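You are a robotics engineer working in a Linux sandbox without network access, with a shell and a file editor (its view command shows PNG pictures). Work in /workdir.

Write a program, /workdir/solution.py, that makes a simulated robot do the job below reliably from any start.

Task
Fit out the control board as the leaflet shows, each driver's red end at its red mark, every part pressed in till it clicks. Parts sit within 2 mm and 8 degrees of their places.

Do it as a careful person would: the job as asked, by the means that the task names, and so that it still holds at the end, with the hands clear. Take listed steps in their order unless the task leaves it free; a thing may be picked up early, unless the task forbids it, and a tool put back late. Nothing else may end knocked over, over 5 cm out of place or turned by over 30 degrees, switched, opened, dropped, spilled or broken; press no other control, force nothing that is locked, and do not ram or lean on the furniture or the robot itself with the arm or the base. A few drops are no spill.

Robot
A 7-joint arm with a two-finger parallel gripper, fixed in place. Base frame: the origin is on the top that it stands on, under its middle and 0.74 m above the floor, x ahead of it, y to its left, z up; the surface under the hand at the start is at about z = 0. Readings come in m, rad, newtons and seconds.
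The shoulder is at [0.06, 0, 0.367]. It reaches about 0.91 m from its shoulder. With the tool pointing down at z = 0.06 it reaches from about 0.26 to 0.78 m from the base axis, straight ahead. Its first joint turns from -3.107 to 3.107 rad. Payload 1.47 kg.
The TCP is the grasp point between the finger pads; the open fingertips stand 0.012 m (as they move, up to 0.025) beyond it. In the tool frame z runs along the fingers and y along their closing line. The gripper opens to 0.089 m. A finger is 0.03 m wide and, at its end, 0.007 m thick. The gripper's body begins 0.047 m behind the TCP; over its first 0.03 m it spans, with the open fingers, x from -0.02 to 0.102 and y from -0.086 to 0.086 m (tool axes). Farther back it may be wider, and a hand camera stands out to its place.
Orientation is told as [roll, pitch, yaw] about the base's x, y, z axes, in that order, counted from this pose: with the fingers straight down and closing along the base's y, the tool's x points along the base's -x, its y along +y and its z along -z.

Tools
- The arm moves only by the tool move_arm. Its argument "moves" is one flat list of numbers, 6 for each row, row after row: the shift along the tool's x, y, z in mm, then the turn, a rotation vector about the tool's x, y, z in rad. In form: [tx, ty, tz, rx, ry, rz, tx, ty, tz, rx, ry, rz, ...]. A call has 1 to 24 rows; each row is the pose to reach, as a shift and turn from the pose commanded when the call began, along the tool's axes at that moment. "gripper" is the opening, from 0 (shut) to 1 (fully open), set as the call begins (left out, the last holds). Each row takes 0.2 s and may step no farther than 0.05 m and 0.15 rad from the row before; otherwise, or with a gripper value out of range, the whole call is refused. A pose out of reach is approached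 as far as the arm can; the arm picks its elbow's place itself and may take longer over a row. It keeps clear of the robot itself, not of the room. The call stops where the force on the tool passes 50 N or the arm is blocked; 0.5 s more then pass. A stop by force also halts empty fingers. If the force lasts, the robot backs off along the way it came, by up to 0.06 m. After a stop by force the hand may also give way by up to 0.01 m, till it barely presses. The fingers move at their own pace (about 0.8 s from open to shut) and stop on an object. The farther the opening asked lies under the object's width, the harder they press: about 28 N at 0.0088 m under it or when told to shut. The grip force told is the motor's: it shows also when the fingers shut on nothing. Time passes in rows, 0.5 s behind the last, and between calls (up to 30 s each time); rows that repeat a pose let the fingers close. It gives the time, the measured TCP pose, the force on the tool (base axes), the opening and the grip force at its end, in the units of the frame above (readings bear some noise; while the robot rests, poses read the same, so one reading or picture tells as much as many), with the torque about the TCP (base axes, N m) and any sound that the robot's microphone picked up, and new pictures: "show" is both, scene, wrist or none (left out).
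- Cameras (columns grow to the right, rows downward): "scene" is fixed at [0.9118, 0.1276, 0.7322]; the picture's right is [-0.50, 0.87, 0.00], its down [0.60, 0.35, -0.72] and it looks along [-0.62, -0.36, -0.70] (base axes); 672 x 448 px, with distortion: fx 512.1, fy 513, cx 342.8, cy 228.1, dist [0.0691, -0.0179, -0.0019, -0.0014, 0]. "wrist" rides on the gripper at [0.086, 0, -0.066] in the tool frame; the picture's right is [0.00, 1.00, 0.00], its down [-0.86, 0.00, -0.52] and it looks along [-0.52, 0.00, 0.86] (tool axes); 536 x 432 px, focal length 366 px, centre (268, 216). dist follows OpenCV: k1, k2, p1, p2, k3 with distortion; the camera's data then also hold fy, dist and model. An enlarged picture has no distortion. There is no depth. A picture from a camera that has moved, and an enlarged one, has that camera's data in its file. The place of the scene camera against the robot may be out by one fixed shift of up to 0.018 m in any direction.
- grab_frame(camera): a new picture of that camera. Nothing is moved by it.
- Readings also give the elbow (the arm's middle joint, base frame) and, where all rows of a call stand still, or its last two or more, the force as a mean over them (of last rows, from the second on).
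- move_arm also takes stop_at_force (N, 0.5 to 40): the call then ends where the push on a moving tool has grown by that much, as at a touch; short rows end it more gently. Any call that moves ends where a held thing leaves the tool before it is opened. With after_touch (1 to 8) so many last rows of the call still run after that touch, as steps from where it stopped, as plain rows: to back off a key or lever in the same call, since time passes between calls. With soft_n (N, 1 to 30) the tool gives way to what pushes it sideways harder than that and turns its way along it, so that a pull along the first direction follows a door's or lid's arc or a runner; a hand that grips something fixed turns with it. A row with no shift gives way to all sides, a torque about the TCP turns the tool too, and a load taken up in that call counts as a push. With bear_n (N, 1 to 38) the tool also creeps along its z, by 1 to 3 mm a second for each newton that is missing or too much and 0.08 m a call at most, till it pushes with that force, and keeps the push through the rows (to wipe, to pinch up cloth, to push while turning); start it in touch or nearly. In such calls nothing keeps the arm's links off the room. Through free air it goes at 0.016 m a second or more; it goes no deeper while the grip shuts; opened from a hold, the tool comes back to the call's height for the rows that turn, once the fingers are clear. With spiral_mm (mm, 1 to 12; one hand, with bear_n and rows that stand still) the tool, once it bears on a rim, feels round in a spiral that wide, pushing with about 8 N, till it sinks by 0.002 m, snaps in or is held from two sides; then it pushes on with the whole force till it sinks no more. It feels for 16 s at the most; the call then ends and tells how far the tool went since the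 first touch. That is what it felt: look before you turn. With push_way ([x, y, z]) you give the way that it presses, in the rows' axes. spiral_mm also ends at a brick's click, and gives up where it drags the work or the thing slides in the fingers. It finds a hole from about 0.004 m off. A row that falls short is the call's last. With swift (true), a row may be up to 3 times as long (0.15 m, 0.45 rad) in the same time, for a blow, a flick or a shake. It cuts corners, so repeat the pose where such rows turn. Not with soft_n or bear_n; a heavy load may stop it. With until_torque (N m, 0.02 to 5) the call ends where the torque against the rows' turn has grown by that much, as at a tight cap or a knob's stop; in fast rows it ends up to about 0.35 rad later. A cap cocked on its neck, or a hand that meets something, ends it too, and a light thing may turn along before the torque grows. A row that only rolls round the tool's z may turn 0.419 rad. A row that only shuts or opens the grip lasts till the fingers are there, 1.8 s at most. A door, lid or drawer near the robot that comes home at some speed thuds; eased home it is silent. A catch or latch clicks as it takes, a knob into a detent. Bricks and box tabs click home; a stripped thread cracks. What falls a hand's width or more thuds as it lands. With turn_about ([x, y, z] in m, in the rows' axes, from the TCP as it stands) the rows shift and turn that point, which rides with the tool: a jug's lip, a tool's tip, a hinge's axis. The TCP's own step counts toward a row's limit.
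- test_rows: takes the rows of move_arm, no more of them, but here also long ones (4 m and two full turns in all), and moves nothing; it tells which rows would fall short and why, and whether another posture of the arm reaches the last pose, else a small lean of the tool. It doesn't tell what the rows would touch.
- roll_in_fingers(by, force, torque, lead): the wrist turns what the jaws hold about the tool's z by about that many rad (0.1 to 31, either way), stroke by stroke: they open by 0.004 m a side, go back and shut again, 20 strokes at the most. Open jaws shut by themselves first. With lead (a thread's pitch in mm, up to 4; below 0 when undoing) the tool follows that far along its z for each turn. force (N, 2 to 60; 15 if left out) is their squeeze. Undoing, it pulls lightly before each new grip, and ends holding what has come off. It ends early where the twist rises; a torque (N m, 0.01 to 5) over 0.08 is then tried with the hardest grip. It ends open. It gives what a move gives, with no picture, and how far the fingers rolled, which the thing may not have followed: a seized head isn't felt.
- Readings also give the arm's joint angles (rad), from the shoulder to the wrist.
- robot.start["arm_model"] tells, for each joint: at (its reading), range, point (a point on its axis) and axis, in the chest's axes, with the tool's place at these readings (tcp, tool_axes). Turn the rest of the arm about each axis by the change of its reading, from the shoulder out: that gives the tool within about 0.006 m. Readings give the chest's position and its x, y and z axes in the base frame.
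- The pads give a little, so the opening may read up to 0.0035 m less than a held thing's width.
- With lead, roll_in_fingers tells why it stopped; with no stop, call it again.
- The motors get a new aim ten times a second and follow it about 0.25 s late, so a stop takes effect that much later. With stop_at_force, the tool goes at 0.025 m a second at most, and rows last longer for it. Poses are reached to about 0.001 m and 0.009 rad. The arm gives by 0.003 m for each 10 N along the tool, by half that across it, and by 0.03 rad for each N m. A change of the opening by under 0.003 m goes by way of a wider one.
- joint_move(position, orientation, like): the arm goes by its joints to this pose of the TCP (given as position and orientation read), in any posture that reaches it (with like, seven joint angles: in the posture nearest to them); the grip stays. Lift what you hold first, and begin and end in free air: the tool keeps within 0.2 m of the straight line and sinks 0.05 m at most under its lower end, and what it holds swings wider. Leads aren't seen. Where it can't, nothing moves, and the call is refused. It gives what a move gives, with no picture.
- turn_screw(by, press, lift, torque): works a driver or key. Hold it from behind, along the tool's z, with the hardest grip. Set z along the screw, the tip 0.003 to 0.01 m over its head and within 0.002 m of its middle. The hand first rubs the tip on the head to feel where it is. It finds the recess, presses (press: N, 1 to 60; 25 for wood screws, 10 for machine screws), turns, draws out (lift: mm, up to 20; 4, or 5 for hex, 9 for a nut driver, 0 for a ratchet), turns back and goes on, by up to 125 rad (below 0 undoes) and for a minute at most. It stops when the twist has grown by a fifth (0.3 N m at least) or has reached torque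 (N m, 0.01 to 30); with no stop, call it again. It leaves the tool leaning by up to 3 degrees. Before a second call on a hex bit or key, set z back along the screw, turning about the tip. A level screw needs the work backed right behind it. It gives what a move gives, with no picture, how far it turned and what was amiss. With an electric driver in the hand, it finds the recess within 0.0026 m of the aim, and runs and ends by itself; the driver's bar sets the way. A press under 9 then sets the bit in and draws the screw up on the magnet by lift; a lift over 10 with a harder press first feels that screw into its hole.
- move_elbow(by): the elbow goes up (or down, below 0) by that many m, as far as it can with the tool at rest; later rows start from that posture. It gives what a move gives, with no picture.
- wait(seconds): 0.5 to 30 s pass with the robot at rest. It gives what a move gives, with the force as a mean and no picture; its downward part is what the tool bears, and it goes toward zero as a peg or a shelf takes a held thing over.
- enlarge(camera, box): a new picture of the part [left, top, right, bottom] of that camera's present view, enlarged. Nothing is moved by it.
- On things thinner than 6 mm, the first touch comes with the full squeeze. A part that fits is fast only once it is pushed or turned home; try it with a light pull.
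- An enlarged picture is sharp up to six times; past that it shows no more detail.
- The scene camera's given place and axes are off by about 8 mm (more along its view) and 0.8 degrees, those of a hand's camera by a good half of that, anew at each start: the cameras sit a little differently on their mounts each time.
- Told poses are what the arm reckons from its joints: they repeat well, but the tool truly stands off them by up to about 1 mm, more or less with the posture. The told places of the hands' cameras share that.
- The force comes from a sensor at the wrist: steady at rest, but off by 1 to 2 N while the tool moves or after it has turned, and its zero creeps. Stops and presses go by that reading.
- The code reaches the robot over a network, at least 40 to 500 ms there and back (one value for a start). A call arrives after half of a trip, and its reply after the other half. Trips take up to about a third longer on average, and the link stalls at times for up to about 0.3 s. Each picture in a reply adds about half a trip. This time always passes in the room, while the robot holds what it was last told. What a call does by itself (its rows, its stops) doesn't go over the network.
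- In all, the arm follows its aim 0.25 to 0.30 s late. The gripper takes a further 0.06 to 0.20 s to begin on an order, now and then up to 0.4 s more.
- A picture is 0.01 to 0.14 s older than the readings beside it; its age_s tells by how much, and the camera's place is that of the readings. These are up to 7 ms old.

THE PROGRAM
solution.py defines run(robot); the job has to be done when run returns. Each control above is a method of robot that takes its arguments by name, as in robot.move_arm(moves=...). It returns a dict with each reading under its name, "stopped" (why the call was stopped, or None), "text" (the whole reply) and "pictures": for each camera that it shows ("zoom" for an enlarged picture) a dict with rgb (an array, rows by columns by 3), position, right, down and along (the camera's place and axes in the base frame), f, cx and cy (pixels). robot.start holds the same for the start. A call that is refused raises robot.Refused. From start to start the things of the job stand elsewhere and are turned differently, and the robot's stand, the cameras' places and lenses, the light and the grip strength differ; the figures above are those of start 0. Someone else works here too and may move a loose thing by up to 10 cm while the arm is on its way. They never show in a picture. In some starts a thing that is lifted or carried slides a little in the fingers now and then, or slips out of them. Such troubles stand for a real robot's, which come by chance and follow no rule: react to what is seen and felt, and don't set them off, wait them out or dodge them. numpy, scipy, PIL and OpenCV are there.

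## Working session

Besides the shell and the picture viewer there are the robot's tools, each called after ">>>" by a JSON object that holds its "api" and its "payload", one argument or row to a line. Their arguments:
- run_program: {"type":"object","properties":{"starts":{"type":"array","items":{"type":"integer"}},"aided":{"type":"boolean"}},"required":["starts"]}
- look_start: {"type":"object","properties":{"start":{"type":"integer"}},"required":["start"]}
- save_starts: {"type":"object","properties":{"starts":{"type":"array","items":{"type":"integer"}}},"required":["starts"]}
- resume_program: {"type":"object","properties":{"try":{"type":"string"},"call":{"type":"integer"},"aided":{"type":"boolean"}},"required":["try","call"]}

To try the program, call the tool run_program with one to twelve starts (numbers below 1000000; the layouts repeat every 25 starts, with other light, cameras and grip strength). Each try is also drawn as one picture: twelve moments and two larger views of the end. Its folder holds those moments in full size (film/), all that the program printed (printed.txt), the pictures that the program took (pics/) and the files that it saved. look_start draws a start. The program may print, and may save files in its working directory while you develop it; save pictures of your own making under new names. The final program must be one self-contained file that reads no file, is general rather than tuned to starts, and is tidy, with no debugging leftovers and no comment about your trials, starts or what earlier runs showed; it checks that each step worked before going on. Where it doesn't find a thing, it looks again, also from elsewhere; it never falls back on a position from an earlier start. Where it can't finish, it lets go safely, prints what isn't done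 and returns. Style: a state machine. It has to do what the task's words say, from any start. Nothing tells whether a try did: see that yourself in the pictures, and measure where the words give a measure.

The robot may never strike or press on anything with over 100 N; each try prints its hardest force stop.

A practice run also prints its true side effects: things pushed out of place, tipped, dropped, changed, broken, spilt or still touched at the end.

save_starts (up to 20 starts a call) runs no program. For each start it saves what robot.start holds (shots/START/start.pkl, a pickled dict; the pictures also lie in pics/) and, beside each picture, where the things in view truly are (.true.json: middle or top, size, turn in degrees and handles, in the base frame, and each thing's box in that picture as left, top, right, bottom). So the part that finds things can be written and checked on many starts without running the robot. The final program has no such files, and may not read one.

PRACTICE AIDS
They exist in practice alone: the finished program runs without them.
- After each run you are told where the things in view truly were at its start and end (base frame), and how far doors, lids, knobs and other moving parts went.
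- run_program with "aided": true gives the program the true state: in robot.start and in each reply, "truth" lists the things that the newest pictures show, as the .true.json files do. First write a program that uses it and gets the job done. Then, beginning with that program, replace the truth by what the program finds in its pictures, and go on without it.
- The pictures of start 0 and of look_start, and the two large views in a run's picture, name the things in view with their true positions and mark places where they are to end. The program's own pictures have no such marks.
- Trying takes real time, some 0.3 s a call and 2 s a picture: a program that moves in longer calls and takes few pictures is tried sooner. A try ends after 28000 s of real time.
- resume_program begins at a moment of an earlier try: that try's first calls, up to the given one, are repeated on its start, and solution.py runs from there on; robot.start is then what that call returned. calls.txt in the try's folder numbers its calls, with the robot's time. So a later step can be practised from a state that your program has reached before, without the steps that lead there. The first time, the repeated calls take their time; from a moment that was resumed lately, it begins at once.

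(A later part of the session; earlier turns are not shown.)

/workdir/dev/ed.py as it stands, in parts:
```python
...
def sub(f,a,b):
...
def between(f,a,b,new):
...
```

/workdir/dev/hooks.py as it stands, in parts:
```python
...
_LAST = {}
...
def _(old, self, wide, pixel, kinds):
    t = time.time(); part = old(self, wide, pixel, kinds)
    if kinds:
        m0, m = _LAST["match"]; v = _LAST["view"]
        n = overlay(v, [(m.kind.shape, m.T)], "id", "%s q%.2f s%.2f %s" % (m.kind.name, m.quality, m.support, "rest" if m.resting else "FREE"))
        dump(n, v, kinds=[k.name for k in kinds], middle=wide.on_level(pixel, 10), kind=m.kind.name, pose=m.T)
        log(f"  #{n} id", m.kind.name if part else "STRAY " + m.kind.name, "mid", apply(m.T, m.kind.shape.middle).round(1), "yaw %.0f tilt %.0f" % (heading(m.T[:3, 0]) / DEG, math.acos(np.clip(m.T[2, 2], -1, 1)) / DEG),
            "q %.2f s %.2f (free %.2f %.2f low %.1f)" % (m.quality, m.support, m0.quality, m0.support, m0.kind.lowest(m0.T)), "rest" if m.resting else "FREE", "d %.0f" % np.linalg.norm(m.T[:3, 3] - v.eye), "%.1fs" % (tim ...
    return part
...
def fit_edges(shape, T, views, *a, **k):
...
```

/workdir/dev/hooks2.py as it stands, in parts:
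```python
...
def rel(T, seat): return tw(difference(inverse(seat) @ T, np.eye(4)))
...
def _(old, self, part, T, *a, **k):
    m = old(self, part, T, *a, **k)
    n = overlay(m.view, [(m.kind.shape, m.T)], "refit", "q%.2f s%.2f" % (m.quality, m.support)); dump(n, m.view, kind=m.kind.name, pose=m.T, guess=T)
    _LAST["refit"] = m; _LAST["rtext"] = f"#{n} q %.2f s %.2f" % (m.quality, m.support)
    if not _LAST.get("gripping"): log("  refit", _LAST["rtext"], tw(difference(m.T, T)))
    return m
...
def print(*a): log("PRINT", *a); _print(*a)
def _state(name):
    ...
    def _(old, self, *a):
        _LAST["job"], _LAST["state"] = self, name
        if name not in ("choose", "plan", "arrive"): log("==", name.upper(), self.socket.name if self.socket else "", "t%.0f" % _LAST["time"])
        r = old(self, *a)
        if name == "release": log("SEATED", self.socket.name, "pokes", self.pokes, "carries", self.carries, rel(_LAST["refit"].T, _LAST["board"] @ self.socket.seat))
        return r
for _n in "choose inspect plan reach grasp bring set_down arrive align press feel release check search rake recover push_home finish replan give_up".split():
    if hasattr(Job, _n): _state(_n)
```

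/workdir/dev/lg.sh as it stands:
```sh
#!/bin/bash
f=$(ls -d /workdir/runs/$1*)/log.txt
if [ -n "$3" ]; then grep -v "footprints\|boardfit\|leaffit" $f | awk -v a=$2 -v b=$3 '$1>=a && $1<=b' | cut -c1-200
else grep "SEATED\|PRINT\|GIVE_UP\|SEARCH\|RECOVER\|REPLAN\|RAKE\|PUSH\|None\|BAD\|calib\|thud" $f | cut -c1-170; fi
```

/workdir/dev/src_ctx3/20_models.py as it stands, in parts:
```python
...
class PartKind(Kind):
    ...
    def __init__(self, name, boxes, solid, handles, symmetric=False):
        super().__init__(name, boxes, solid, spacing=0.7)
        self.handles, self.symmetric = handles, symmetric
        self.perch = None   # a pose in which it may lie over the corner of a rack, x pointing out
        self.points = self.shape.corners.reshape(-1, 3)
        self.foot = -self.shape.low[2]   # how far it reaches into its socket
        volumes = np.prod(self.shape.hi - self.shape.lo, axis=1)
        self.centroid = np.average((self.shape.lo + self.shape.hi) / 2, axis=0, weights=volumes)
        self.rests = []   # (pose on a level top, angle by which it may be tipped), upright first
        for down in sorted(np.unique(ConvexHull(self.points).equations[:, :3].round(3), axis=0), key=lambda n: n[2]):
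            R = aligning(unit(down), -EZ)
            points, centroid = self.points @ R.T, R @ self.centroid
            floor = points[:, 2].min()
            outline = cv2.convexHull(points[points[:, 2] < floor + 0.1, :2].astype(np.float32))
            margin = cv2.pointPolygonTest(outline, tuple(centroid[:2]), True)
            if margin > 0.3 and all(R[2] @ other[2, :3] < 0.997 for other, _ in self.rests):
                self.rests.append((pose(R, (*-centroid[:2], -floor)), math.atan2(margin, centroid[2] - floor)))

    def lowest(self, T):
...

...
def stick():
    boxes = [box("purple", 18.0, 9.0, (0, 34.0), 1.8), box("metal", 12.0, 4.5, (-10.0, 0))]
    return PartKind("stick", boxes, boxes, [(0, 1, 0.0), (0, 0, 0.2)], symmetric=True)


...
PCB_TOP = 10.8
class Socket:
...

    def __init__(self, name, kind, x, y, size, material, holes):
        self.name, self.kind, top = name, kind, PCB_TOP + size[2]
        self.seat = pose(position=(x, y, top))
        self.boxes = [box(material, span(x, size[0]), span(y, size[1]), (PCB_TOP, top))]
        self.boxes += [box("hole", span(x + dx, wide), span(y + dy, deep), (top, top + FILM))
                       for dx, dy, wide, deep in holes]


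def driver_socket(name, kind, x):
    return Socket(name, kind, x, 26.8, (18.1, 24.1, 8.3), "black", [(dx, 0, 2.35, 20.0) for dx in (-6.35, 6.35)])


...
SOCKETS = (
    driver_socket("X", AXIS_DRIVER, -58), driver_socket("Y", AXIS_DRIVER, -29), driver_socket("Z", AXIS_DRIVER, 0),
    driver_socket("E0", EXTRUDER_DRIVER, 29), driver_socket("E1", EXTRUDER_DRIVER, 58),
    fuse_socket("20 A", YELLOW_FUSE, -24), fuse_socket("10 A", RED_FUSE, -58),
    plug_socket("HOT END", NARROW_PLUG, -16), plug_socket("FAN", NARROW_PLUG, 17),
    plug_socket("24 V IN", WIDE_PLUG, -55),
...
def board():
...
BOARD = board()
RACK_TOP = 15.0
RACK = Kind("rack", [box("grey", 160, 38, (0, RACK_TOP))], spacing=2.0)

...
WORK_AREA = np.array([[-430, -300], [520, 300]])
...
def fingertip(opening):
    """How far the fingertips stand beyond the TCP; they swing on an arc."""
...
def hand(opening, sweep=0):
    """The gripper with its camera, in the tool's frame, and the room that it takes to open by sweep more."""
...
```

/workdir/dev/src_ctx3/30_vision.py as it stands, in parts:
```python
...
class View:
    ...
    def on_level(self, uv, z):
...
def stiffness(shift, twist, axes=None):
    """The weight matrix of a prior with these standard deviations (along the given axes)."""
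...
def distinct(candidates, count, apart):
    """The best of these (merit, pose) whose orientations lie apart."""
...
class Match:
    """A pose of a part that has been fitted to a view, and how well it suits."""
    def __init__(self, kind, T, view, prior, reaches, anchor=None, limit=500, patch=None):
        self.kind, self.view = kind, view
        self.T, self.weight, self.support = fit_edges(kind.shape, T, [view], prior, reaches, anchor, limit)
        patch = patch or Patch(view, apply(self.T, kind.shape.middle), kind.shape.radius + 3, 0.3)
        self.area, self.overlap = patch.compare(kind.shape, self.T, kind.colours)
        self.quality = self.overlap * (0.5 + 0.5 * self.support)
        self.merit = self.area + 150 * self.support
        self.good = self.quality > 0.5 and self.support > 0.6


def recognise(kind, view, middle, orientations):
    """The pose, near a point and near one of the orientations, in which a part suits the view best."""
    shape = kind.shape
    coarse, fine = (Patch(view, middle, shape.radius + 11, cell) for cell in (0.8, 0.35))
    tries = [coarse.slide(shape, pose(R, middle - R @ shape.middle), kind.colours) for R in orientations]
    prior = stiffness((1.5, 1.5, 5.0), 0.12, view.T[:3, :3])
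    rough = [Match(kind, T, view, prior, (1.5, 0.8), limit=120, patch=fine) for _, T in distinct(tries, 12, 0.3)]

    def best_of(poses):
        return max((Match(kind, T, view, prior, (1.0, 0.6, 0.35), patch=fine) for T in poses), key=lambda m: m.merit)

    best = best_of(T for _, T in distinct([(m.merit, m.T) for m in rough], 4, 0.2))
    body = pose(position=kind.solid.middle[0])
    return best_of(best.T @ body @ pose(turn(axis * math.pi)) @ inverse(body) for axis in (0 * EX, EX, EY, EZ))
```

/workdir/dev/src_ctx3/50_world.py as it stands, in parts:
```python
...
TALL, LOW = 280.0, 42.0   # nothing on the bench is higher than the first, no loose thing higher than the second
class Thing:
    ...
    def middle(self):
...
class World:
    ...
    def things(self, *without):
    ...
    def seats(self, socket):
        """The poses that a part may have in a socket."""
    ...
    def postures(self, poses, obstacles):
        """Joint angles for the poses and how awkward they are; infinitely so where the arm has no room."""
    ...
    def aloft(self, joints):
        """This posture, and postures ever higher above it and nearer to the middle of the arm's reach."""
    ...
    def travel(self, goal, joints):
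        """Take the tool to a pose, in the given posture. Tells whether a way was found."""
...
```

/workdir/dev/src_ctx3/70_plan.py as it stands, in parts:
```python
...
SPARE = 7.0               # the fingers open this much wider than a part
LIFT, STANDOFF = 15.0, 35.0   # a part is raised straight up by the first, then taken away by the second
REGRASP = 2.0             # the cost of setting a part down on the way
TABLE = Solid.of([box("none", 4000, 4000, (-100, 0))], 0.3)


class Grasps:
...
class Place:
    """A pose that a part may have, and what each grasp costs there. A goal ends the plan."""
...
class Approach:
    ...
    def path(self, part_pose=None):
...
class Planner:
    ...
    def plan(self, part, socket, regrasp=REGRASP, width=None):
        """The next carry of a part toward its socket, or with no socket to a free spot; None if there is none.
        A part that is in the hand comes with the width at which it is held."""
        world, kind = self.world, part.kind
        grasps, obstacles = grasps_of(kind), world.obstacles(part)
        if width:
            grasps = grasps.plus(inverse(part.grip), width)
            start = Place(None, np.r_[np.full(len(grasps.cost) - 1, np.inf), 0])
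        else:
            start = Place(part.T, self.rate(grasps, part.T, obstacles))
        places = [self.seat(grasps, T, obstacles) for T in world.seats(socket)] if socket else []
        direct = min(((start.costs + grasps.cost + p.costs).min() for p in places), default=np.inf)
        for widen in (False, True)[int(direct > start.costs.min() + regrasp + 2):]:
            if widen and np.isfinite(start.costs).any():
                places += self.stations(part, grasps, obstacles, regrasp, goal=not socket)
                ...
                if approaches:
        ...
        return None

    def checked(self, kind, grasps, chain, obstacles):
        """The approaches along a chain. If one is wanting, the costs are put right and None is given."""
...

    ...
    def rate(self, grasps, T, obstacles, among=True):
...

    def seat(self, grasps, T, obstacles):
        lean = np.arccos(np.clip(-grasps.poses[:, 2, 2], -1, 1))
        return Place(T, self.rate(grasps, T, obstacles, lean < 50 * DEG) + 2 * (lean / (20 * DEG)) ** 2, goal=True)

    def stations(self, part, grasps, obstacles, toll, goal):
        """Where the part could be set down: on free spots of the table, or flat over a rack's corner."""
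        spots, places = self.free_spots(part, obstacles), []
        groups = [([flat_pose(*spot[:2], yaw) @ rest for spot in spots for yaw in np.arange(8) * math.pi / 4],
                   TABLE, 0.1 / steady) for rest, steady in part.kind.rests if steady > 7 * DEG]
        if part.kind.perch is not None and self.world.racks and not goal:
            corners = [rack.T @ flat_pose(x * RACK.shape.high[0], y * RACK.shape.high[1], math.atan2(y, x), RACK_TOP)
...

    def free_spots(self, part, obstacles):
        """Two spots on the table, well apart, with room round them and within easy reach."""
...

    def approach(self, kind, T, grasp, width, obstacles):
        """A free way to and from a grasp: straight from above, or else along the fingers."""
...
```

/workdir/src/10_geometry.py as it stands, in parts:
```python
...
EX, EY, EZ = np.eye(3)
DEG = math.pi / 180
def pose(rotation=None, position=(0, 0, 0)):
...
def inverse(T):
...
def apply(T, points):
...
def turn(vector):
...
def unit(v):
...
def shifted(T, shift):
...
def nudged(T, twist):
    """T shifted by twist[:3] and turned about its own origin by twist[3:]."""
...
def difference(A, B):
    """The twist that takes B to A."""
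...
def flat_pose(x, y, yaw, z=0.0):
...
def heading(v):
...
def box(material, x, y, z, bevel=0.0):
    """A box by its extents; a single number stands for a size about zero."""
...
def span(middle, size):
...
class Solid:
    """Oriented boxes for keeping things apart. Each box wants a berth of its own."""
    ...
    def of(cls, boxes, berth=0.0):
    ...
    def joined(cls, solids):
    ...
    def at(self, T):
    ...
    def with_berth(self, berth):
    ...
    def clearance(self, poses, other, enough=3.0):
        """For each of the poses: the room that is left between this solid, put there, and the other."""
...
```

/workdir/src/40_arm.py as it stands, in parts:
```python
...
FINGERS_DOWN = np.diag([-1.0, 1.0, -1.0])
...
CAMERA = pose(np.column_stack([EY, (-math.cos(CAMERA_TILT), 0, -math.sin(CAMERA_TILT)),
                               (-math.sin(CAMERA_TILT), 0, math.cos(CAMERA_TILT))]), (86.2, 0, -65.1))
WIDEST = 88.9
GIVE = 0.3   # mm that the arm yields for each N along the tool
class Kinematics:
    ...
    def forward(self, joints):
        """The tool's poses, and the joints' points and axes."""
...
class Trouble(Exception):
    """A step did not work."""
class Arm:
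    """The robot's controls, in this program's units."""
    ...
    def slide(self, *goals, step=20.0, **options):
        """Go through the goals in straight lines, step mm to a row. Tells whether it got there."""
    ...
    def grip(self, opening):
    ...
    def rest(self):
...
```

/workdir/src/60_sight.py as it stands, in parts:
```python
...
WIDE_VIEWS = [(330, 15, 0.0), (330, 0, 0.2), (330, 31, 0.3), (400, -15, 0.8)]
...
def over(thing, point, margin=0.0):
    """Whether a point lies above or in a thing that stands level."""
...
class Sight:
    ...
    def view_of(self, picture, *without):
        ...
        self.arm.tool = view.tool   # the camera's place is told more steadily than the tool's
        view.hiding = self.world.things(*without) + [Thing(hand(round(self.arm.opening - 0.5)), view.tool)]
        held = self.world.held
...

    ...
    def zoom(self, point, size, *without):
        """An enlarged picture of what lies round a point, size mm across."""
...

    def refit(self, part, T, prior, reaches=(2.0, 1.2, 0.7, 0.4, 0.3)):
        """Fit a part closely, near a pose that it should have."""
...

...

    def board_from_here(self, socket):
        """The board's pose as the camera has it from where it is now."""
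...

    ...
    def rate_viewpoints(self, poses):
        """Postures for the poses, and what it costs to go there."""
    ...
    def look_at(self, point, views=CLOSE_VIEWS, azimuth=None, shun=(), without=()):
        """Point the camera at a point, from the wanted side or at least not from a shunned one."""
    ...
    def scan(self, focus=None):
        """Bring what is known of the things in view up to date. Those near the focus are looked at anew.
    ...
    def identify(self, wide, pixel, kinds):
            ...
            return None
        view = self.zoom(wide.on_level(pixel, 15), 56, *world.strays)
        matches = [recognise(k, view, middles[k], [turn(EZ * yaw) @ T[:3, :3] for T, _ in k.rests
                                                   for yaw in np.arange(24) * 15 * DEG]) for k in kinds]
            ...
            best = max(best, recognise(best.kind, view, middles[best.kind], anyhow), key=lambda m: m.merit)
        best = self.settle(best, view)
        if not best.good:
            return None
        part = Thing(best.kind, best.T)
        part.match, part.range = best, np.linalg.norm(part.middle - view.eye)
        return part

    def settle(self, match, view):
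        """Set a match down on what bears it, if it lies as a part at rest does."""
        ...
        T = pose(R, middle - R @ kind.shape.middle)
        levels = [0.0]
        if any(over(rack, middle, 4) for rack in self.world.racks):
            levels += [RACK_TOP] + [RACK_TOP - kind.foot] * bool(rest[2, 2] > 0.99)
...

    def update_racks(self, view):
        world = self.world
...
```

View /workdir/tmp/a.png

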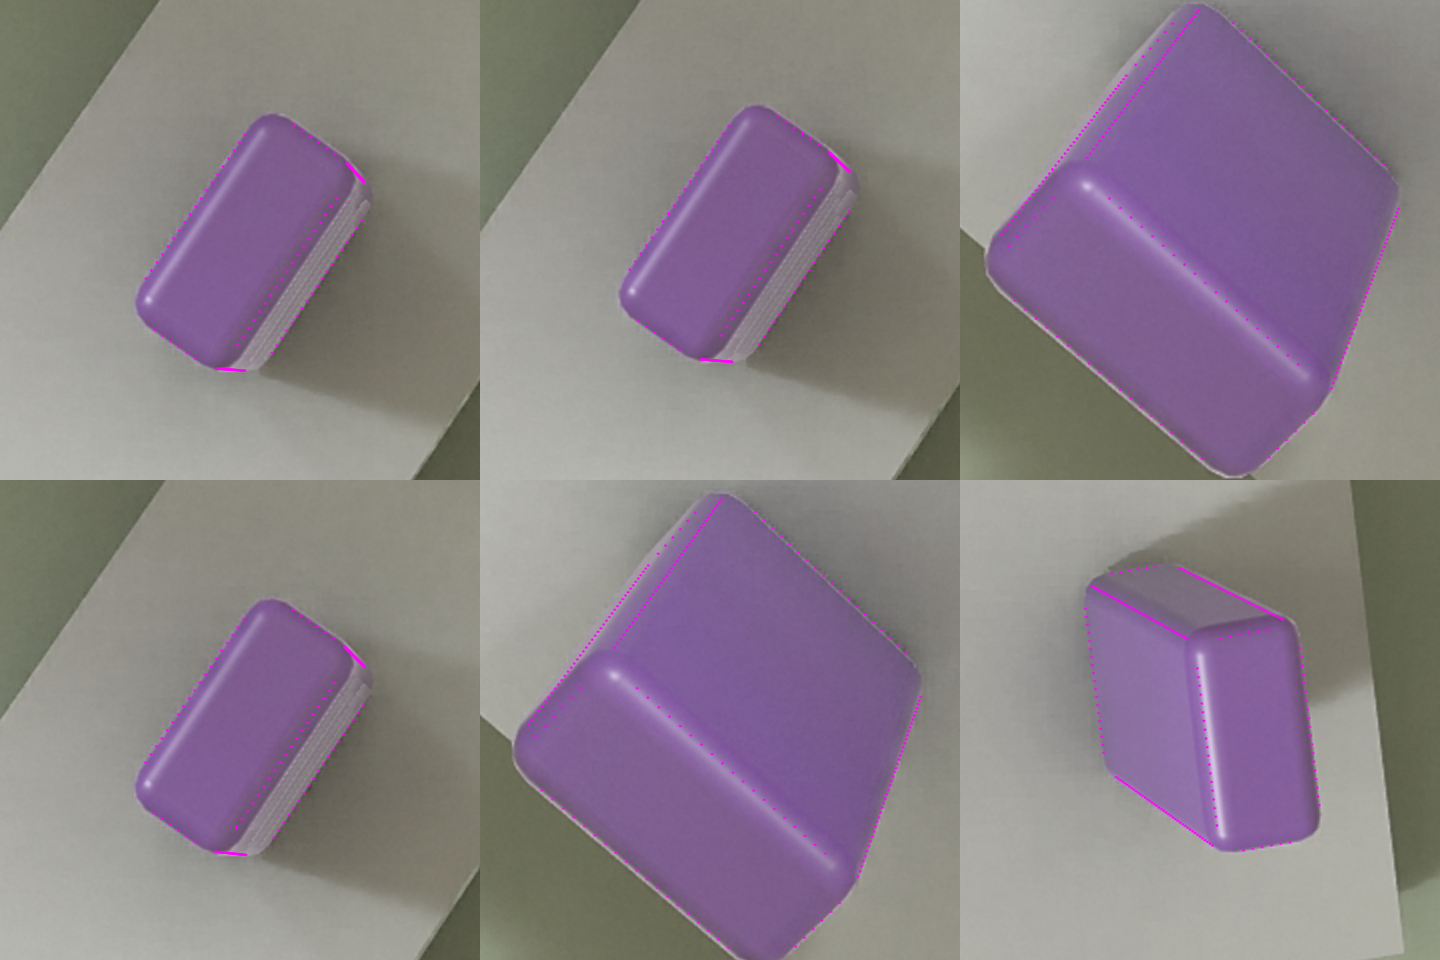

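```bash
cd /workdir && python3 - <<'E'
exec(open('/workdir/dev/ed.py').read())
# models
sub('20','''    boxes = [box("purple", 18.0, 9.0, (0, 34.0), 1.8), box("metal", 12.0, 4.5, (-10.0, 0))]
''','''    boxes = [box("purple", 17.7, 8.85, (0, 34.0), 2.0), box("metal", 12.0, 4.5, (-10.0, 0))]
''')
sub('20','''    def __init__(self, name, kind, x, y, size, material, holes):
        self.name, self.kind, top = name, kind, PCB_TOP + size[2]
        self.seat = pose(position=(x, y, top))
        self.boxes = [box(material, span(x, size[0]), span(y, size[1]), (PCB_TOP, top))]
''','''    def __init__(self, name, kind, x, y, size, material, holes, setback=0.0):
        self.name, self.kind, top = name, kind, PCB_TOP + size[2]
        self.seat = pose(position=(x, y, top))
        self.boxes = [box(material, span(x, size[0]), span(y - setback, size[1]), (PCB_TOP, top))]
''')
sub('20','''26.8, (18.1, 24.1, 8.3), "black", [(dx, 0, 2.35, 20.0) for dx in (-6.35, 6.35)])''','''27.25, (18.1, 24.1, 8.3), "black", [(dx, 0, 2.35, 20.9) for dx in (-6.35, 6.35)], 0.45)''')
# vision
sub('30','''        self.good = self.quality > 0.5 and self.support > 0.6
''','''        self.good = self.quality > 0.5 and self.support > 0.6
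        self.followed = self.good or self.support > 0.72   # enough for a part that was expected there
''')
sub('30','''    best = best_of(T for _, T in distinct([(m.merit, m.T) for m in rough], 4, 0.2))
    body = pose(position=kind.solid.middle[0])
    return best_of(best.T @ body @ pose(turn(axis * math.pi)) @ inverse(body) for axis in (0 * EX, EX, EY, EZ))
''','''    best = best_of(T for _, T in distinct([(m.merit, m.T) for m in rough], 4, 0.2))
    return best_of(best.T @ twin for twin in kind.twins)
''')
sub('20','''        self.foot = -self.shape.low[2]   # how far it reaches into its socket
''','''        self.foot = -self.shape.low[2]   # how far it reaches into its socket
        body = pose(position=self.solid.middle[0])   # the twins are the half turns that leave its body as it is
        self.twins = [body @ pose(turn(axis * math.pi)) @ inverse(body) for axis in (0 * EX, EX, EY, EZ)]
''')
# sight
sub('60','''[Thing(hand(round(self.arm.opening - 0.5)), view.tool)]''','''[Thing(hand(round(self.arm.opening - 1.5)), view.tool)]''')
between('60','    def refit(','    def board_from_here','''    def close_up(self, part, T):
        return self.zoom(apply(T, part.kind.shape.middle), 2 * part.kind.shape.radius + 8, part)

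    def refit(self, part, T, view=None, twist=0.02):
        """Fit a part closely, near a pose that it should have."""
        view = view or self.close_up(part, T)
        prior = stiffness(2.0, twist, view.tool[:3, :3])
        rough = fit_edges(part.kind.shape, T, [view], stiffness(1.0, twist, view.tool[:3, :3]), (2.0, 1.2))[0]
        return Match(part.kind, rough, view, prior, (0.8, 0.5, 0.35, 0.3), limit=900)

    def measure_grip(self):
        """Find how the held part sits between the fingers. Tells whether it was made out."""
        part = self.world.held
        view = self.close_up(part, self.arm.tool @ part.grip)
        T, twist = view.tool @ part.grip, (0.02, 0.06, 0.02)
        match = self.refit(part, T, view, twist)
        if not match.followed or np.linalg.norm(match.T[:3, 3] - T[:3, 3]) > 1.5:
            wider = self.zoom(apply(T, part.kind.shape.middle), 2 * part.kind.shape.radius + 24, part)
            turns = [turn(view.tool[:3, 1] * angle * DEG) @ T[:3, :3] for angle in range(-90, 91, 10)]
            found = recognise(part.kind, wider, apply(T, part.kind.shape.middle), turns)
            if found.merit > Match(part.kind, match.T, wider, match.weight, (0.4,)).merit + 10:
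                match = self.refit(part, found.T, None, twist)
        if match.followed:
            part.grip = inverse(view.tool) @ match.T
        return match.followed

''')
between('60','        levels = [0.0]\n','    def update_racks','''        racks = self.world.racks
        levels = [] if any(over(rack, middle, -3) for rack in racks) else [0.0]
        if any(over(rack, middle, 4) for rack in racks):
            levels += [RACK_TOP] + [RACK_TOP - kind.foot] * bool(rest[2, 2] > 0.99)
        ray, prior = middle - view.eye, stiffness((1.5, 1.5, 0.25), (0.004, 0.004, 0.1))
        drops = [drop for drop in kind.lowest(T) - np.array(levels) if abs(drop) < 3.5 + 0.025 * np.linalg.norm(ray)]
        if rest[2, :3] @ match.T[2, :3] < math.cos(9 * DEG) or not drops:
            return match
        level = max((Match(kind, shifted(T, -drop * ray / ray[2]), view, prior, (0.8, 0.5, 0.35)) for drop in drops),
                    key=lambda m: m.merit)
        return level if level.quality > match.quality - 0.05 and level.support > match.support - 0.12 else match

''')
sub('60','''        best = self.settle(best, view)
        if not best.good:
            return None
''','''        best = self.settle(best, view)
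        fixed = Solid.joined([TABLE, BOARD.solid.at(world.board.T)]).with_berth(0)
        body = Solid.of(best.kind.shape.boxes[:1]).clearance(best.T[None], fixed)[0]
        if not best.good or body < -0.025 * np.linalg.norm(best.T[:3, 3] - view.eye):
            return None
''')
sub('60','''        view = self.zoom(wide.on_level(pixel, 15), 56, *world.strays)
''','''        view = self.zoom(wide.on_level(pixel, 15), 56, *world.strays, *world.racks)
''')
sub('70','''TABLE = Solid.of([box("none", 4000, 4000, (-100, 0))], 0.3)
''','')
sub('20','''RACK_TOP = 15.0
''','''TABLE = Solid.of([box("none", 4000, 4000, (-100, 0))], 0.3)
RACK_TOP = 15.0
''')
# planner
sub('70','''        places = [self.seat(grasps, T, obstacles) for T in world.seats(socket)] if socket else []
''','''        places = [self.seat(grasps, T, obstacles) for T in world.seats(socket)] if socket else []
''')
between('70','    def seat(self','    def stations','''    def seat(self, grasps, T, obstacles):
        """The socket as a goal. Upright grasps are liked, and those that leave the camera a view of it."""
        lean = np.arccos(np.clip(-grasps.poses[:, 2, 2], -1, 1))
        rays = unit((T @ grasps.poses @ CAMERA)[:, :3, 3] - T[:3, 3])
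        sightlines = T[:3, 3] + 4 * EZ + np.array([18, 28, 38])[:, None, None] * rays
        hidden = obstacles.near(T[:3, 3], 60).distances(sightlines).min((0, 2)) < 0
        costs = self.rate(grasps, T, obstacles, lean < 50 * DEG) + 2 * (lean / (20 * DEG)) ** 2 + 0.5 * hidden
        return Place(T, costs, goal=True)

''')
between('70','    def free_spots','    def approach','''    def openness(self, spots, part):
        """How well spots on the table suit a part: by the room round them, and by being within easy reach."""
        world = self.world
        room = Solid.joined([t.kind.solid.at(t.T) for t in world.things(part)]).distances(spots + 10 * EZ).min(-1)
        radius = np.linalg.norm((spots - world.arm.kinematics.points[0])[..., :2], axis=-1)
        local = apply(inverse(world.board.T), spots)[..., :2]
        outside = np.linalg.norm(local - np.clip(local, *(WORK_AREA + [[60], [-60]])), axis=-1)
        return np.minimum(room, 110) - 0.4 * np.maximum(np.abs(radius - 460) - 60, 0) - outside

    def free_spots(self, part):
        """Two open spots on the table, well apart."""
        board, ((x0, y0), (x1, y1)) = self.world.board, WORK_AREA
        spots = apply(board.T, [(x, y, 0) for x in range(x0, x1, 15) for y in range(y0, y1, 15)])
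        merit = self.openness(spots, part) - 0.03 * np.linalg.norm(spots - board.middle, axis=1)
        first = spots[merit.argmax()]
        return first, spots[np.where(np.linalg.norm(spots - first, axis=1) > 170, merit, -np.inf).argmax()]

''')
sub('70','self.free_spots(part, obstacles), []','self.free_spots(part), []')
s=open('/workdir/src/70_plan.py').read()
s+='''
    def strokes(self, part):
        """Pushes that take a part toward open ground, the best first: (direction, length, gain)."""
        others, body = self.world.obstacles(part), part.kind.solid.with_berth(0)
        lengths, found = np.arange(0, 131, 10.0), []
        for angle in np.arange(24) * 15 * DEG:
            way = turn(EZ * angle) @ EX
            room = body.clearance(np.array([shifted(part.T, 2 * EZ + s * way) for s in lengths]), others)
            free = np.minimum.accumulate(room) > min(room[0], 1.0) - 0.4
            merit = self.openness(part.middle * [1, 1, 0] + lengths[:, None] * way, part)
            gain = np.where(free & (lengths > 15), merit - merit[0] - 0.05 * lengths, -np.inf)
            if np.isfinite(gain).any():
                found.append((way, lengths[gain.argmax()], gain.max()))
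        return sorted(found, key=lambda stroke: -stroke[2])

    def rake(self, part):
        """A push of the shut fingers against a part that cannot be grasped where it lies: the tool's poses
        above the start, at the start and at the end, and the posture for the first. None if there is none."""
        world, shut = self.world, hand(0).solid
        others, every = world.obstacles(part), world.obstacles()
        tips = np.array([(0, y, fingertip(0)) for y in (-6, 6)])
        foot = part.middle * [1, 1, 0] + EZ * (max(part.kind.lowest(part.T), 0) + 1.3)
        for way, length, _ in self.strokes(part):
            across, starts, costs = np.cross(EZ, way), [], []
            for roll, side, aside, back in itertools.product((0, -15, 15, -28, 28, -40, 40), (-1, 1), (0, -5, 5, -10, 10),
                                                             (12, 16, 21, 27, 35, 45)):
                R = turn(across * roll * DEG) @ turn(EZ * heading(side * across)) @ FINGERS_DOWN
                edge = min(tips @ R.T, key=lambda tip: tip[2] - 0.01 * tip @ way)
                starts.append(pose(R, foot - back * way + aside * across - edge))
                costs.append(abs(roll) / 40 + abs(aside) / 8 + back / 30)
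            starts, costs = np.array(starts), np.array(costs)
            for tool in self.failures:
                costs[np.linalg.norm(starts[:, :3, 3] - tool[:3, 3], axis=1) < 8] = np.inf
            travels = (length + (foot - starts[:, :3, 3]) @ way - 8)[:, None] * way
            for shifts, obstacles in ([(z * EZ, every) for z in (0, 10, 25, 50)]
                                      + [(share * travels, others) for share in np.linspace(0.1, 1, 10)]):
                poses, live = starts.copy(), np.isfinite(costs)
                poses[:, :3, 3] += shifts
                costs[live] += np.where(shut.clearance(poses[live], obstacles) > 0.3, 0, np.inf) if live.any() else 0
            for k in np.argsort(costs)[:np.isfinite(costs).sum()].reshape(-1, 1)[:0]:
                pass
            live = np.flatnonzero(np.isfinite(costs))
            if len(live):
                paths = np.array([(shifted(starts[k], 50 * EZ), starts[k], shifted(starts[k], travels[k])) for k in live])
                joints, awkward = world.postures(paths.reshape(-1, 4, 4), others)
                total = costs[live] + awkward.reshape(-1, 3).max(1)
                if np.isfinite(total).any():
                    return paths[total.argmin()], joints[3 * total.argmin()]
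        return None
'''
s=s.replace('''            for k in np.argsort(costs)[:np.isfinite(costs).sum()].reshape(-1, 1)[:0]:
                pass
''','')
open('/workdir/src/70_plan.py','w').write(s)
E
cat > src/80_job.py <<'E'

# ----------------------------------------------------------------------------
# The job, as a state machine.
# ----------------------------------------------------------------------------

TOUCH, PULL = 4.0, 9.0          # N that count as a touch, and as a light pull
PRESSES = (4, 8, 14, 22, 30)    # N with which a part is pressed, one after the other
POKES = np.array([(0, 0), (0, 0), (0, 0.8), (0, -0.8), (0.8, 0), (-0.8, 0), (0.6, 1.4), (-0.6, -1.4)])   # beside the aim
LOOKING = 50.0                  # the opening at which the fingers leave the view free
MOST_ATTEMPTS, MOST_TROUBLES = 16, 50   # for one socket, and in all
SEARCH_DISTANCES = (330, 250, 430)


class Job:
    """Each state is a method that does its step, checks it and gives the next state."""

    def __init__(self, robot):
        self.arm = Arm(robot)
        self.world = World(self.arm)
        self.sight, self.planner = Sight(self.world), Planner(self.world)
        self.socket = self.part = self.carry = None
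        self.goal = None         # the socket, or None while a part is only being put out of the way
        self.seat = self.bias = None   # where the held part is to go, and how far beside that it is aimed
        self.way_out = []        # poses by which the hand leaves where it is
        self.last_seen = None    # where a part was before it went missing
        self.attempts = self.searches = self.carries = self.pokes = self.troubles = 0
        self.given_up = []

    def run(self):
        state = self.rise
        while state:
            try:
                state = state()
            except (Trouble, self.arm.robot.Refused) as trouble:
                print(f"Trouble: {trouble}.")
                self.troubles += 1
                if self.troubles > (MOST_TROUBLES + 5 if self.socket else 5):
                    state = self.report
                elif self.socket:
                    state = self.recover

    # Getting to know the bench

    def rise(self):
        arm = self.arm
        if not arm.slide(shifted(arm.aim, EZ * max(TALL + 60 - arm.aim[2, 3], 1))):
            arm.slide(shifted(arm.aim, -20 * unit(arm.aim[:3, 3] * [1, 1, 0])))
        return self.find_board

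    def find_board(self):
        return self.find_leaflet if self.sight.find_board() else self.report

    def find_leaflet(self):
        return self.calibrate if self.sight.find_leaflet() else self.report

    def calibrate(self):
        return self.survey if self.sight.calibrate() else self.report

    def survey(self):
        self.sight.survey(380, lambda: False)
        return self.choose

    # Choosing a part

    def candidates(self):
        return [p for p in self.world.loose if p.kind is self.socket.kind]

    def choose(self):
        world = self.world
        socket = next((s for s in SOCKETS if s not in world.seated and s not in self.given_up), None)
        if socket is None or self.troubles > MOST_TROUBLES:
            return self.finish
        if socket is not self.socket:
            self.socket, self.attempts, self.searches, self.carries, self.planner.failures = socket, 0, 0, 0, []
        if self.attempts >= MOST_ATTEMPTS:
            return self.give_up
        if not self.candidates():
            return self.search
        mouth = apply(world.board.T, socket.seat[:3, 3])
        self.part, self.goal = min(self.candidates(), key=lambda p: np.linalg.norm(p.middle - mouth)
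                                   + 2000 * max(0.8 - p.match.support, 0)), socket
        if blocker := self.planner.covering(socket, self.part):
            self.part, self.goal = blocker, None
        return self.inspect

    def search(self):
        """Look at what could not be made out, then over the bench again."""
        sight, kind = self.sight, self.socket.kind
        if self.searches == len(SEARCH_DISTANCES):
            return self.give_up
        self.arm.grip(WIDEST)
        if self.last_seen is not None and sight.look_at(self.last_seen, WIDE_VIEWS):
            sight.scan()
        for stray in [s for s in self.world.strays if kind in s.kinds][:4]:
            eyes = [apply(self.arm.tool, CAMERA[:3, 3])]
            while not self.candidates() and len(eyes) < 3 and sight.look_at(stray.middle, shun=eyes, without=[stray]):
                eyes.append(apply(self.arm.tool, CAMERA[:3, 3]))
                sight.scan()
        if not self.candidates():
            sight.survey(SEARCH_DISTANCES[self.searches], self.candidates, self.last_seen)
            self.searches += 1
        return self.choose

    def give_up(self):
        self.given_up.append(self.socket)
        return self.choose

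    def inspect(self):
        """Take a close look at the part and at what lies round it."""
        part, sight = self.part, self.sight
        self.attempts += 1
        self.last_seen = part.middle
        self.arm.grip(max(self.arm.asked, LOOKING))
        eyes = []
        for _ in range(3):
            if not sight.look_at(self.last_seen, shun=eyes, without=[part]):
                break
            eyes.append(apply(self.arm.tool, CAMERA[:3, 3]))
            found = [p for p in sight.scan(self.last_seen) if p.kind is part.kind]
            nearest = min(found, key=lambda p: np.linalg.norm(p.middle - self.last_seen), default=None)
            if nearest and np.linalg.norm(nearest.middle - self.last_seen) < 25:
                self.part = nearest
                return self.plan
            if part not in self.world.loose and not any(np.linalg.norm(s.middle - self.last_seen) < 25 for s in self.world.strays):
                break
        if part in self.world.loose:
            self.world.loose.remove(part)
        return self.choose

    def plan(self):
        """Plan a carry. Where there is none, make room: take a neighbour away, or push the part into the open."""
        if self.attempts > MOST_ATTEMPTS:
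            return self.choose
        planner, part = self.planner, self.part
        self.carry = planner.plan(part, self.goal, REGRASP * (1 + self.carries / 2))
        if self.carry:
            return self.reach
        for other in planner.neighbours(part, self.goal):
            if planner.plan(other, None):
                self.part, self.goal = other, None
                return self.inspect
        return self.rake

    def rake(self):
        arm, part = self.arm, self.part
        push = self.planner.rake(part)
        if push is None:
            self.attempts += 3
            return self.choose
        (above, start, end), joints = push
        self.planner.failures.append(start)
        arm.grip(0)
        if not self.world.travel(above, joints):
            return self.choose
        self.way_out = [above]
        self.touch_down(start)
        begin, stroke = arm.aim, end[:3, 3] - start[:3, 3]
        arm.slide(shifted(begin, stroke), step=4.0, stop_at_force=PULL)
        done = arm.aim[:3, 3] - begin[:3, 3]
        part.T = shifted(part.T, unit(done) * max(np.linalg.norm(done) - 8, 0))
        back = shifted(arm.aim, -unit(stroke) * min(np.linalg.norm(done), 8))
        self.way_out = [back, shifted(back, 50 * EZ)]
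        self.withdraw()
        return self.inspect

    # Taking it

    def reach(self):
        arm, part, carry = self.arm, self.part, self.carry
        far, _, tool = carry.taking.path()
        arm.grip(carry.width + SPARE)
        if self.world.travel(far, carry.taking.joints):
            match = self.sight.refit(part, part.T, twist=0.03)
            if match.followed and np.linalg.norm(match.T[:3, 3] - part.T[:3, 3]) < 4:
                part.T = match.T
                return self.grasp
        self.planner.failures.append(tool)
        return self.choose

    def touch_down(self, *way):
        """Go along a way with care. A touch just short of its end is eased off, an earlier one is trouble."""
        arm = self.arm
        if not arm.slide(*way, step=5.0, stop_at_force=TOUCH):
            arm.slide(shifted(arm.aim, 0.6 * EZ))
        if np.linalg.norm(arm.aim[:3, 3] - way[-1][:3, 3]) > 2.5:
            self.planner.failures.append(way[-1])
            raise Trouble("the hand met something on its way")

    def grasp(self):
        arm, world, part, carry = self.arm, self.world, self.part, self.carry
        far, near, tool = carry.taking.path(part.T)
        self.way_out = [near, far]
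        self.touch_down(far, near, tool)
        match = self.sight.refit(part, part.T)
        if match.quality < 0.3 and not match.followed:
            raise Trouble("the part is no longer between the fingers")
        part.grip = inverse(arm.tool) @ (match.T if match.followed else part.T)
        arm.grip(0)
        if not self.holds():
            self.planner.failures.append(tool)
            raise Trouble("the fingers did not close on the part")
        world.loose.remove(part)
        world.held = part
        return self.lift

    def lift(self):
        """Raise the part with a light pull. One that is fast in its own socket is left there."""
        arm, world, part = self.arm, self.world, self.part
        self.carries += 1
        if not arm.slide(self.way_out[0], step=3.0, stop_at_force=PULL) and self.holds():
            if self.goal and any(is_home(part.T, seat) for seat in world.seats(self.goal)):
                self.seat = part.T
                return self.release
            if not arm.slide(self.way_out[0], step=3.0, stop_at_force=2 * PULL):
                self.planner.failures.append(arm.aim)
                world.loose.append(self.let_go())
                raise Trouble("the part is caught")
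        self.withdraw()
        return self.bring

    def holds(self):
        return -4.5 < self.arm.opening - self.carry.width < 1.5 and self.arm.opening > 2

    def withdraw(self):
        if self.way_out:
            way, self.way_out = self.way_out, []
            self.arm.slide(*way, step=10.0)

    def after_slip(self, shift=1.5, twist=3 * DEG):
        """Measure how the part sits in the hand. Gives the state that deals with a slip, if there was one."""
        if self.arm.stopped:
            self.arm.rest()
        if self.arm.opening < 2:
            raise Trouble("the part has slipped out of the fingers")
        if not self.holds() or not self.sight.measure_grip():
            return self.lay_down
        slip = difference(self.part.grip, inverse(self.carry.leaving.grasp))
        return self.replan if np.linalg.norm(slip[:3]) > shift or np.linalg.norm(slip[3:]) > twist else None

    def bring(self):
        carry = self.carry
        if state := self.after_slip():
            return state
        if not self.world.travel(carry.leaving.path()[0], carry.leaving.joints):
            self.planner.failures.append(carry.leaving.path()[2])
            return self.replan
        if state := self.after_slip():
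            return state
        carry.leaving.grasp = inverse(self.part.grip)
        far, near, _ = carry.leaving.path()
        self.way_out = [near, far]
        return self.arrive if carry.final else self.set_down

    def replan(self):
        """Plan on from the way that the part really sits in the hand."""
        self.withdraw()
        self.attempts += 0.5
        if self.attempts > MOST_ATTEMPTS:
            return self.lay_down
        for goal in dict.fromkeys((self.goal, None)):
            if carry := self.planner.plan(self.part, goal, REGRASP * (1 + self.carries / 2), self.carry.width):
                self.carry = carry
                return self.bring
        return self.lay_down

    def set_down(self):
        far, near, tool = self.carry.leaving.path()
        self.touch_down(far, near, shifted(tool, 3 * EZ))
        self.arm.slide(shifted(tool, -3 * EZ), step=0.5, stop_at_force=2.0)
        self.world.loose.append(self.let_go())
        self.withdraw()
        return self.inspect if self.goal else self.choose

    def lay_down(self):
        """Put the part on an open spot just as it sits in the hand, to be found anew."""
        arm, world = self.arm, self.world
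        self.withdraw()
        poses = np.array([flat_pose(x, y, yaw, 110) @ pose(FINGERS_DOWN) for x, y, _ in self.planner.free_spots(self.part)
                          for yaw in np.arange(8) * math.pi / 4])
        joints, cost = self.sight.rate_viewpoints(poses)
        if not any(np.isfinite(cost[k]) and world.travel(poses[k], joints[k]) for k in np.argsort(cost)[:6]):
            raise Trouble("there is no free way for the part")
        self.way_out, self.last_seen = [arm.aim], arm.aim[:3, 3] * [1, 1, 0]
        arm.slide(shifted(arm.aim, EZ * (fingertip(arm.opening) + 1 - arm.aim[2, 3])), step=1.5, stop_at_force=2.5)
        self.let_go()
        self.withdraw()
        return self.look_for_it

    def let_go(self):
        part, self.world.held = self.world.held, None
        part.T = self.arm.tool @ part.grip
        self.arm.grip(max(self.carry.width, self.arm.opening) + SPARE)
        return part

    # Fitting it

    def sight_seat(self):
        """The part's seat as the camera has it from here."""
        return self.sight.board_from_here(self.socket) @ inverse(self.world.board.T) @ self.carry.leaving.part_pose

    def hover(self, gap):
        """Go to where the part's foot is so far above the socket."""
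        arm = self.arm
        goal = shifted(self.seat, (self.part.kind.foot + gap) * EZ + self.bias) @ inverse(self.part.grip)
        lag = difference(arm.aim, arm.tool)
        if not arm.slide(nudged(goal, 0.5 * lag * [1, 1, 0, 1, 1, 1]), step=2.0, stop_at_force=TOUCH):
            arm.slide(shifted(arm.aim, EZ))

    def arrive(self):
        far, near, _ = self.carry.leaving.path()
        self.bias, self.pokes = np.zeros(3), 0
        self.touch_down(far, shifted(near, 2 * EZ))
        self.seat = self.sight_seat()
        self.hover(3.0)
        return self.align

    def align(self):
        """Bring the part's foot just over the socket's mouth, by sight."""
        arm, part = self.arm, self.part
        self.seat = self.sight_seat()
        for _ in range(4):
            if state := self.after_slip(3.0, 6 * DEG):
                return state
            miss = difference(arm.tool @ part.grip, shifted(self.seat, self.bias))
            beside = (miss[:3] + part.kind.foot * np.cross(EZ, miss[3:]))[:2]
            if np.linalg.norm(beside) < 0.4 and np.linalg.norm(miss[3:]) < 1.5 * DEG:
                break
            self.hover(2.0)
        return self.press

    def press(self):
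        """Lower the part into its socket and press ever harder, till it clicks."""
        arm, part, clicks = self.arm, self.part, self.arm.clicks
        home = shifted(arm.aim, EZ * (self.seat - arm.tool @ part.grip)[2, 3])
        for force in PRESSES:
            arm.slide(shifted(home, -EZ * (1.5 + GIVE * force)), step=0.6, stop_at_force=force)
            if arm.clicks > clicks:
                return self.release
            if arm.aim[2, 3] - home[2, 3] > part.kind.foot - 2.0 or not arm.stopped or not self.holds():
                break
        return self.feel

    def feel(self):
        """The part has not clicked. If it stands on the rim its height is known, and so the aim can be bettered."""
        arm, part = self.arm, self.part
        self.pokes += 1
        self.after_slip()
        self.seat, T = self.sight_seat(), arm.tool @ part.grip
        ray, height = T[:3, 3] - apply(arm.tool, CAMERA[:3, 3]), T[2, 3] - self.seat[2, 3] - part.kind.foot
        if not arm.slide(shifted(arm.aim, EZ * max(2.0 - height, 1.0)), step=1.0, stop_at_force=PULL) and is_home(T, self.seat):
            return self.release
        if self.pokes == len(POKES):
            self.planner.failures.append(self.carry.leaving.path()[2])
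            return self.lay_down
        self.bias = self.seat[:3, :2] @ POKES[self.pokes] + (abs(height) < 1.2) * height * ray / ray[2] * [1, 1, 0]
        self.hover(2.0)
        return self.align

    def release(self):
        """Let go, and see that the part sits in its place."""
        part, world, sight = self.let_go(), self.world, self.sight
        self.withdraw()
        part.T = min(world.seats(self.socket), key=lambda T: np.linalg.norm(difference(T, self.seat)[3:]))
        world.seated[self.socket], eyes = part, []
        for _ in range(3):
            match = sight.refit(part, part.T)
            if match.followed and is_home(match.T, part.T):
                return self.choose
            eyes.append(apply(self.arm.tool, CAMERA[:3, 3]))
            sight.look_at(part.middle, shun=eyes, without=[part])
        del world.seated[self.socket]
        self.last_seen = part.middle
        return self.look_for_it

    # When things go wrong, and at the end

    def recover(self):
        """Get clear, and go on from what is then in the hand."""
        arm, world = self.arm, self.world
        arm.rest()
        if world.held and arm.opening > 2:
            return self.replan if self.holds() and self.troubles <= MOST_TROUBLES else self.lay_down
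        if world.held:
            self.last_seen, world.held = apply(arm.tool, world.held.grip[:3, 3]) * [1, 1, 0], None
            self.withdraw()
            return self.look_for_it
        if arm.asked == 0 and arm.opening > 2:
            arm.grip(arm.opening + SPARE)
        self.withdraw()
        return self.choose

    def look_for_it(self):
        """See where a part has come to lie that left the hand."""
        self.attempts += 1
        self.arm.grip(WIDEST)
        if self.sight.look_at(self.last_seen, WIDE_VIEWS):
            self.sight.scan()
        return self.choose

    def finish(self):
        """Raise the hand well clear."""
        arm = self.arm
        joints = self.world.aloft(arm.joints)[-1]
        self.world.travel(arm.kinematics.forward(joints[None])[0][0], joints)
        return self.report

    def report(self):
        if self.world.held:
            self.arm.slide(shifted(self.arm.aim, -EZ * self.arm.aim[2, 3]), step=1.5, stop_at_force=2.5)
            self.let_go()
            self.arm.slide(shifted(self.arm.aim, 50 * EZ))
        missing = [s.name for s in SOCKETS if s not in self.world.seated]
        print(f"Not done: {', '.join(missing)}." if missing else "All parts are fitted.")


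def is_home(T, seat):
    miss = difference(T, seat)
    return np.linalg.norm(miss[:2]) < 2.0 and abs(miss[2]) < 2.0 and np.linalg.norm(miss[3:]) < 8 * DEG


def run(robot):
    Job(robot).run()
E
python3 - <<'E'
exec(open('/workdir/dev/ed.py').read())
sub('70','''    def checked(self, kind''','''    def covering(self, socket, part):
        """Another loose part that lies in the way into a socket, if there is one."""
        way = np.array([shifted(self.world.seats(socket)[0], z * EZ) for z in (socket.kind.foot, LIFT, 2 * LIFT, 0)])
        return next((other for other in self.world.loose if other is not part
                     and socket.kind.solid.clearance(way, other.kind.solid.at(other.T)).min() < 0), None)

    def neighbours(self, part, socket):
        """Other loose parts close to this one or to its socket, the nearest first."""
        places = [part.middle] + ([self.world.seats(socket)[0][:3, 3]] if socket else [])
        distances = {other: np.linalg.norm(other.middle - places, axis=1).min() for other in self.world.loose}
        return sorted((other for other in distances if other is not part and distances[other] < 45), key=distances.get)

    def checked(self, kind''')
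s=open('/workdir/dev/hooks.py').read()
s=s.replace('"rest" if m.resting else "FREE"','"rest" if m is not m0 else "FREE"')
open('/workdir/dev/hooks.py','w').write(s)
s=open('/workdir/dev/hooks2.py').read()
s=s.replace('''    if not _LAST.get("gripping"): log''','''    if not _LAST.get("gripping"): log''')
s=s.replace('''rel(_LAST["refit"].T, _LAST["board"] @ self.socket.seat))''','''rel(_LAST["refit"].T, self.sight.board_from_here(self.socket) @ inverse(self.world.board.T) @ self.part.T), self.socket in self.world.seated)''')
s=s.replace('"choose", "plan", "arrive")','"choose", "plan", "arrive", "lift", "grasp")').replace('give_up".split','give_up lift lay_down look_for_it".split')
open('/workdir/dev/hooks2.py','w').write(s)
E
sed -i 's/|RAKE/|RAKE\\|LAY_DOWN\\|LOOK_FOR\\|FEEL/' dev/lg.sh; cat dev/plantest.py
```

```text
exec(open('dev/lib.py').read())
import re
class R: pass
def layout(s):
    st=pickle.load(open(f'shots/{s}/start.pkl','rb')); r=R(); r.start=st
    arm=Arm(r); w=World(arm); w.unknown=0; th={}
    for f in glob.glob(f'shots/{s}/pics/*.true.json'):
        for t in json.load(open(f))['things']:
            if 'centre' in t: th[(t['name'],tuple(t['centre']))]=t
    sc=View(st['pictures']['scene'],gains=TABLE_COLOUR.mean()*255/np.median(st['pictures']['scene']['rgb'])); sc.hiding=[w.stand]
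    B=find_footprints(BOARD,[sc],(60,0),700,np.arange(0,180,5)*DEG,4.0)[0][1]; nf=0
    for t in th.values():
        c=1000*np.array(t['centre']); y=t['yaw']*DEG; n=t['name']
        if 'leaflet' in n:
            w.leaflet=Thing(LEAFLET,flat_pose(*c[:2],y)@pose(None,(0,-96.5,0))@LEAFLET_LEAN)
            if (c-B[:3,3])@B[:3,1]<0: B=B@flat_pose(0,0,math.pi)
        elif n=='module rack': w.racks.append(Thing(RACK,flat_pose(*c[:2],y)))
        else:
            K={'axis driver':AXIS_DRIVER,'extruder driver':EXTRUDER_DRIVER,'bed relay':RELAY,'firmware stick':STICK,'narrow terminal plug':NARROW_PLUG,'wide terminal plug':WIDE_PLUG,'blade fuse':(RED_FUSE,YELLOW_FUSE)[nf%2]}.get(n)
            if K is None: continue
            nf+=n=='blade fuse'
            rest=min(K.rests,key=lambda r:abs(math.acos(np.clip(r[0][2,2],-1,1))/DEG-t['tilt'])+0.1*abs((r[0][2,:3]*K.shape.middle).sum()+r[0][2,3]-c[2]))[0]
            T=flat_pose(0,0,y-heading(rest[:3,0]))@rest; m=apply(T,K.shape.middle); dz=c[2]-m[2]
            w.loose.append(Thing(K,shifted(T,[c[0]-m[0],c[1]-m[1],dz if dz>2.5 else 0])))
    w.board=Thing(BOARD,B); return w
def sl(T): return math.acos(np.clip(-T[2,2],-1,1))/DEG
if __name__=='__main__':
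  t=time.time(); print([(k.name,len(grasps_of(k).cost)) for k in PART_KINDS],'%.1f'%(time.time()-t))
  for s in map(int,sys.argv[1:]):
    w=layout(s); P=Planner(w); out=[]; t=time.time()
    for so in SOCKETS:
        ps=[p for p in w.loose if p.kind is so.kind]
        if not ps: w.seated[so]=Thing(so.kind,w.seats(so)[0]); continue
        p=min(ps,key=lambda p:np.linalg.norm(p.middle-w.board.middle)); txt=''
        for n in range(4):
            r=P.plan(p,so)
            if r is None:
                g=grasps_of(p.kind); ob=w.obstacles(p); S=w.seats(so)[0]; fi=lambda x:int(np.isfinite(x).sum())
                txt+=' NONE(r=%.0f tilt %.0f room %d reach %d seatroom %d reach %d)'%(np.linalg.norm(p.middle[:2]-[60,0]),180-sl(p.T),fi(g.crowding(p.T,ob,True)),fi(P.rate(g,p.T,ob)),fi(g.crowding(S,ob,True)),fi(P.seat(g,S,ob).costs)); break
            wd,a,b,fin=r.width,r.taking,r.leaving,r.final; txt+=' w%.0f %.0f>%.0f%s'%(wd,sl(a.path()[2]),sl(b.path()[2]),'' if fin else '@z%.0f'%b.part_pose[2,3]); p.T=b.part_pose
            if fin: break
        w.loose.remove(p); p.T=w.seats(so)[0]; w.seated[so]=p; out+=[so.name+':'+txt]*(not re.fullmatch(r' w\d+ [08]>[08]| w19 5>5@z17 w19 65>23',txt))
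    print(s,'%.0fs'%(time.time()-t),'B r%.0f'%np.linalg.norm(w.board.middle[:2]-[60,0]),' | '.join(out),flush=True)
```

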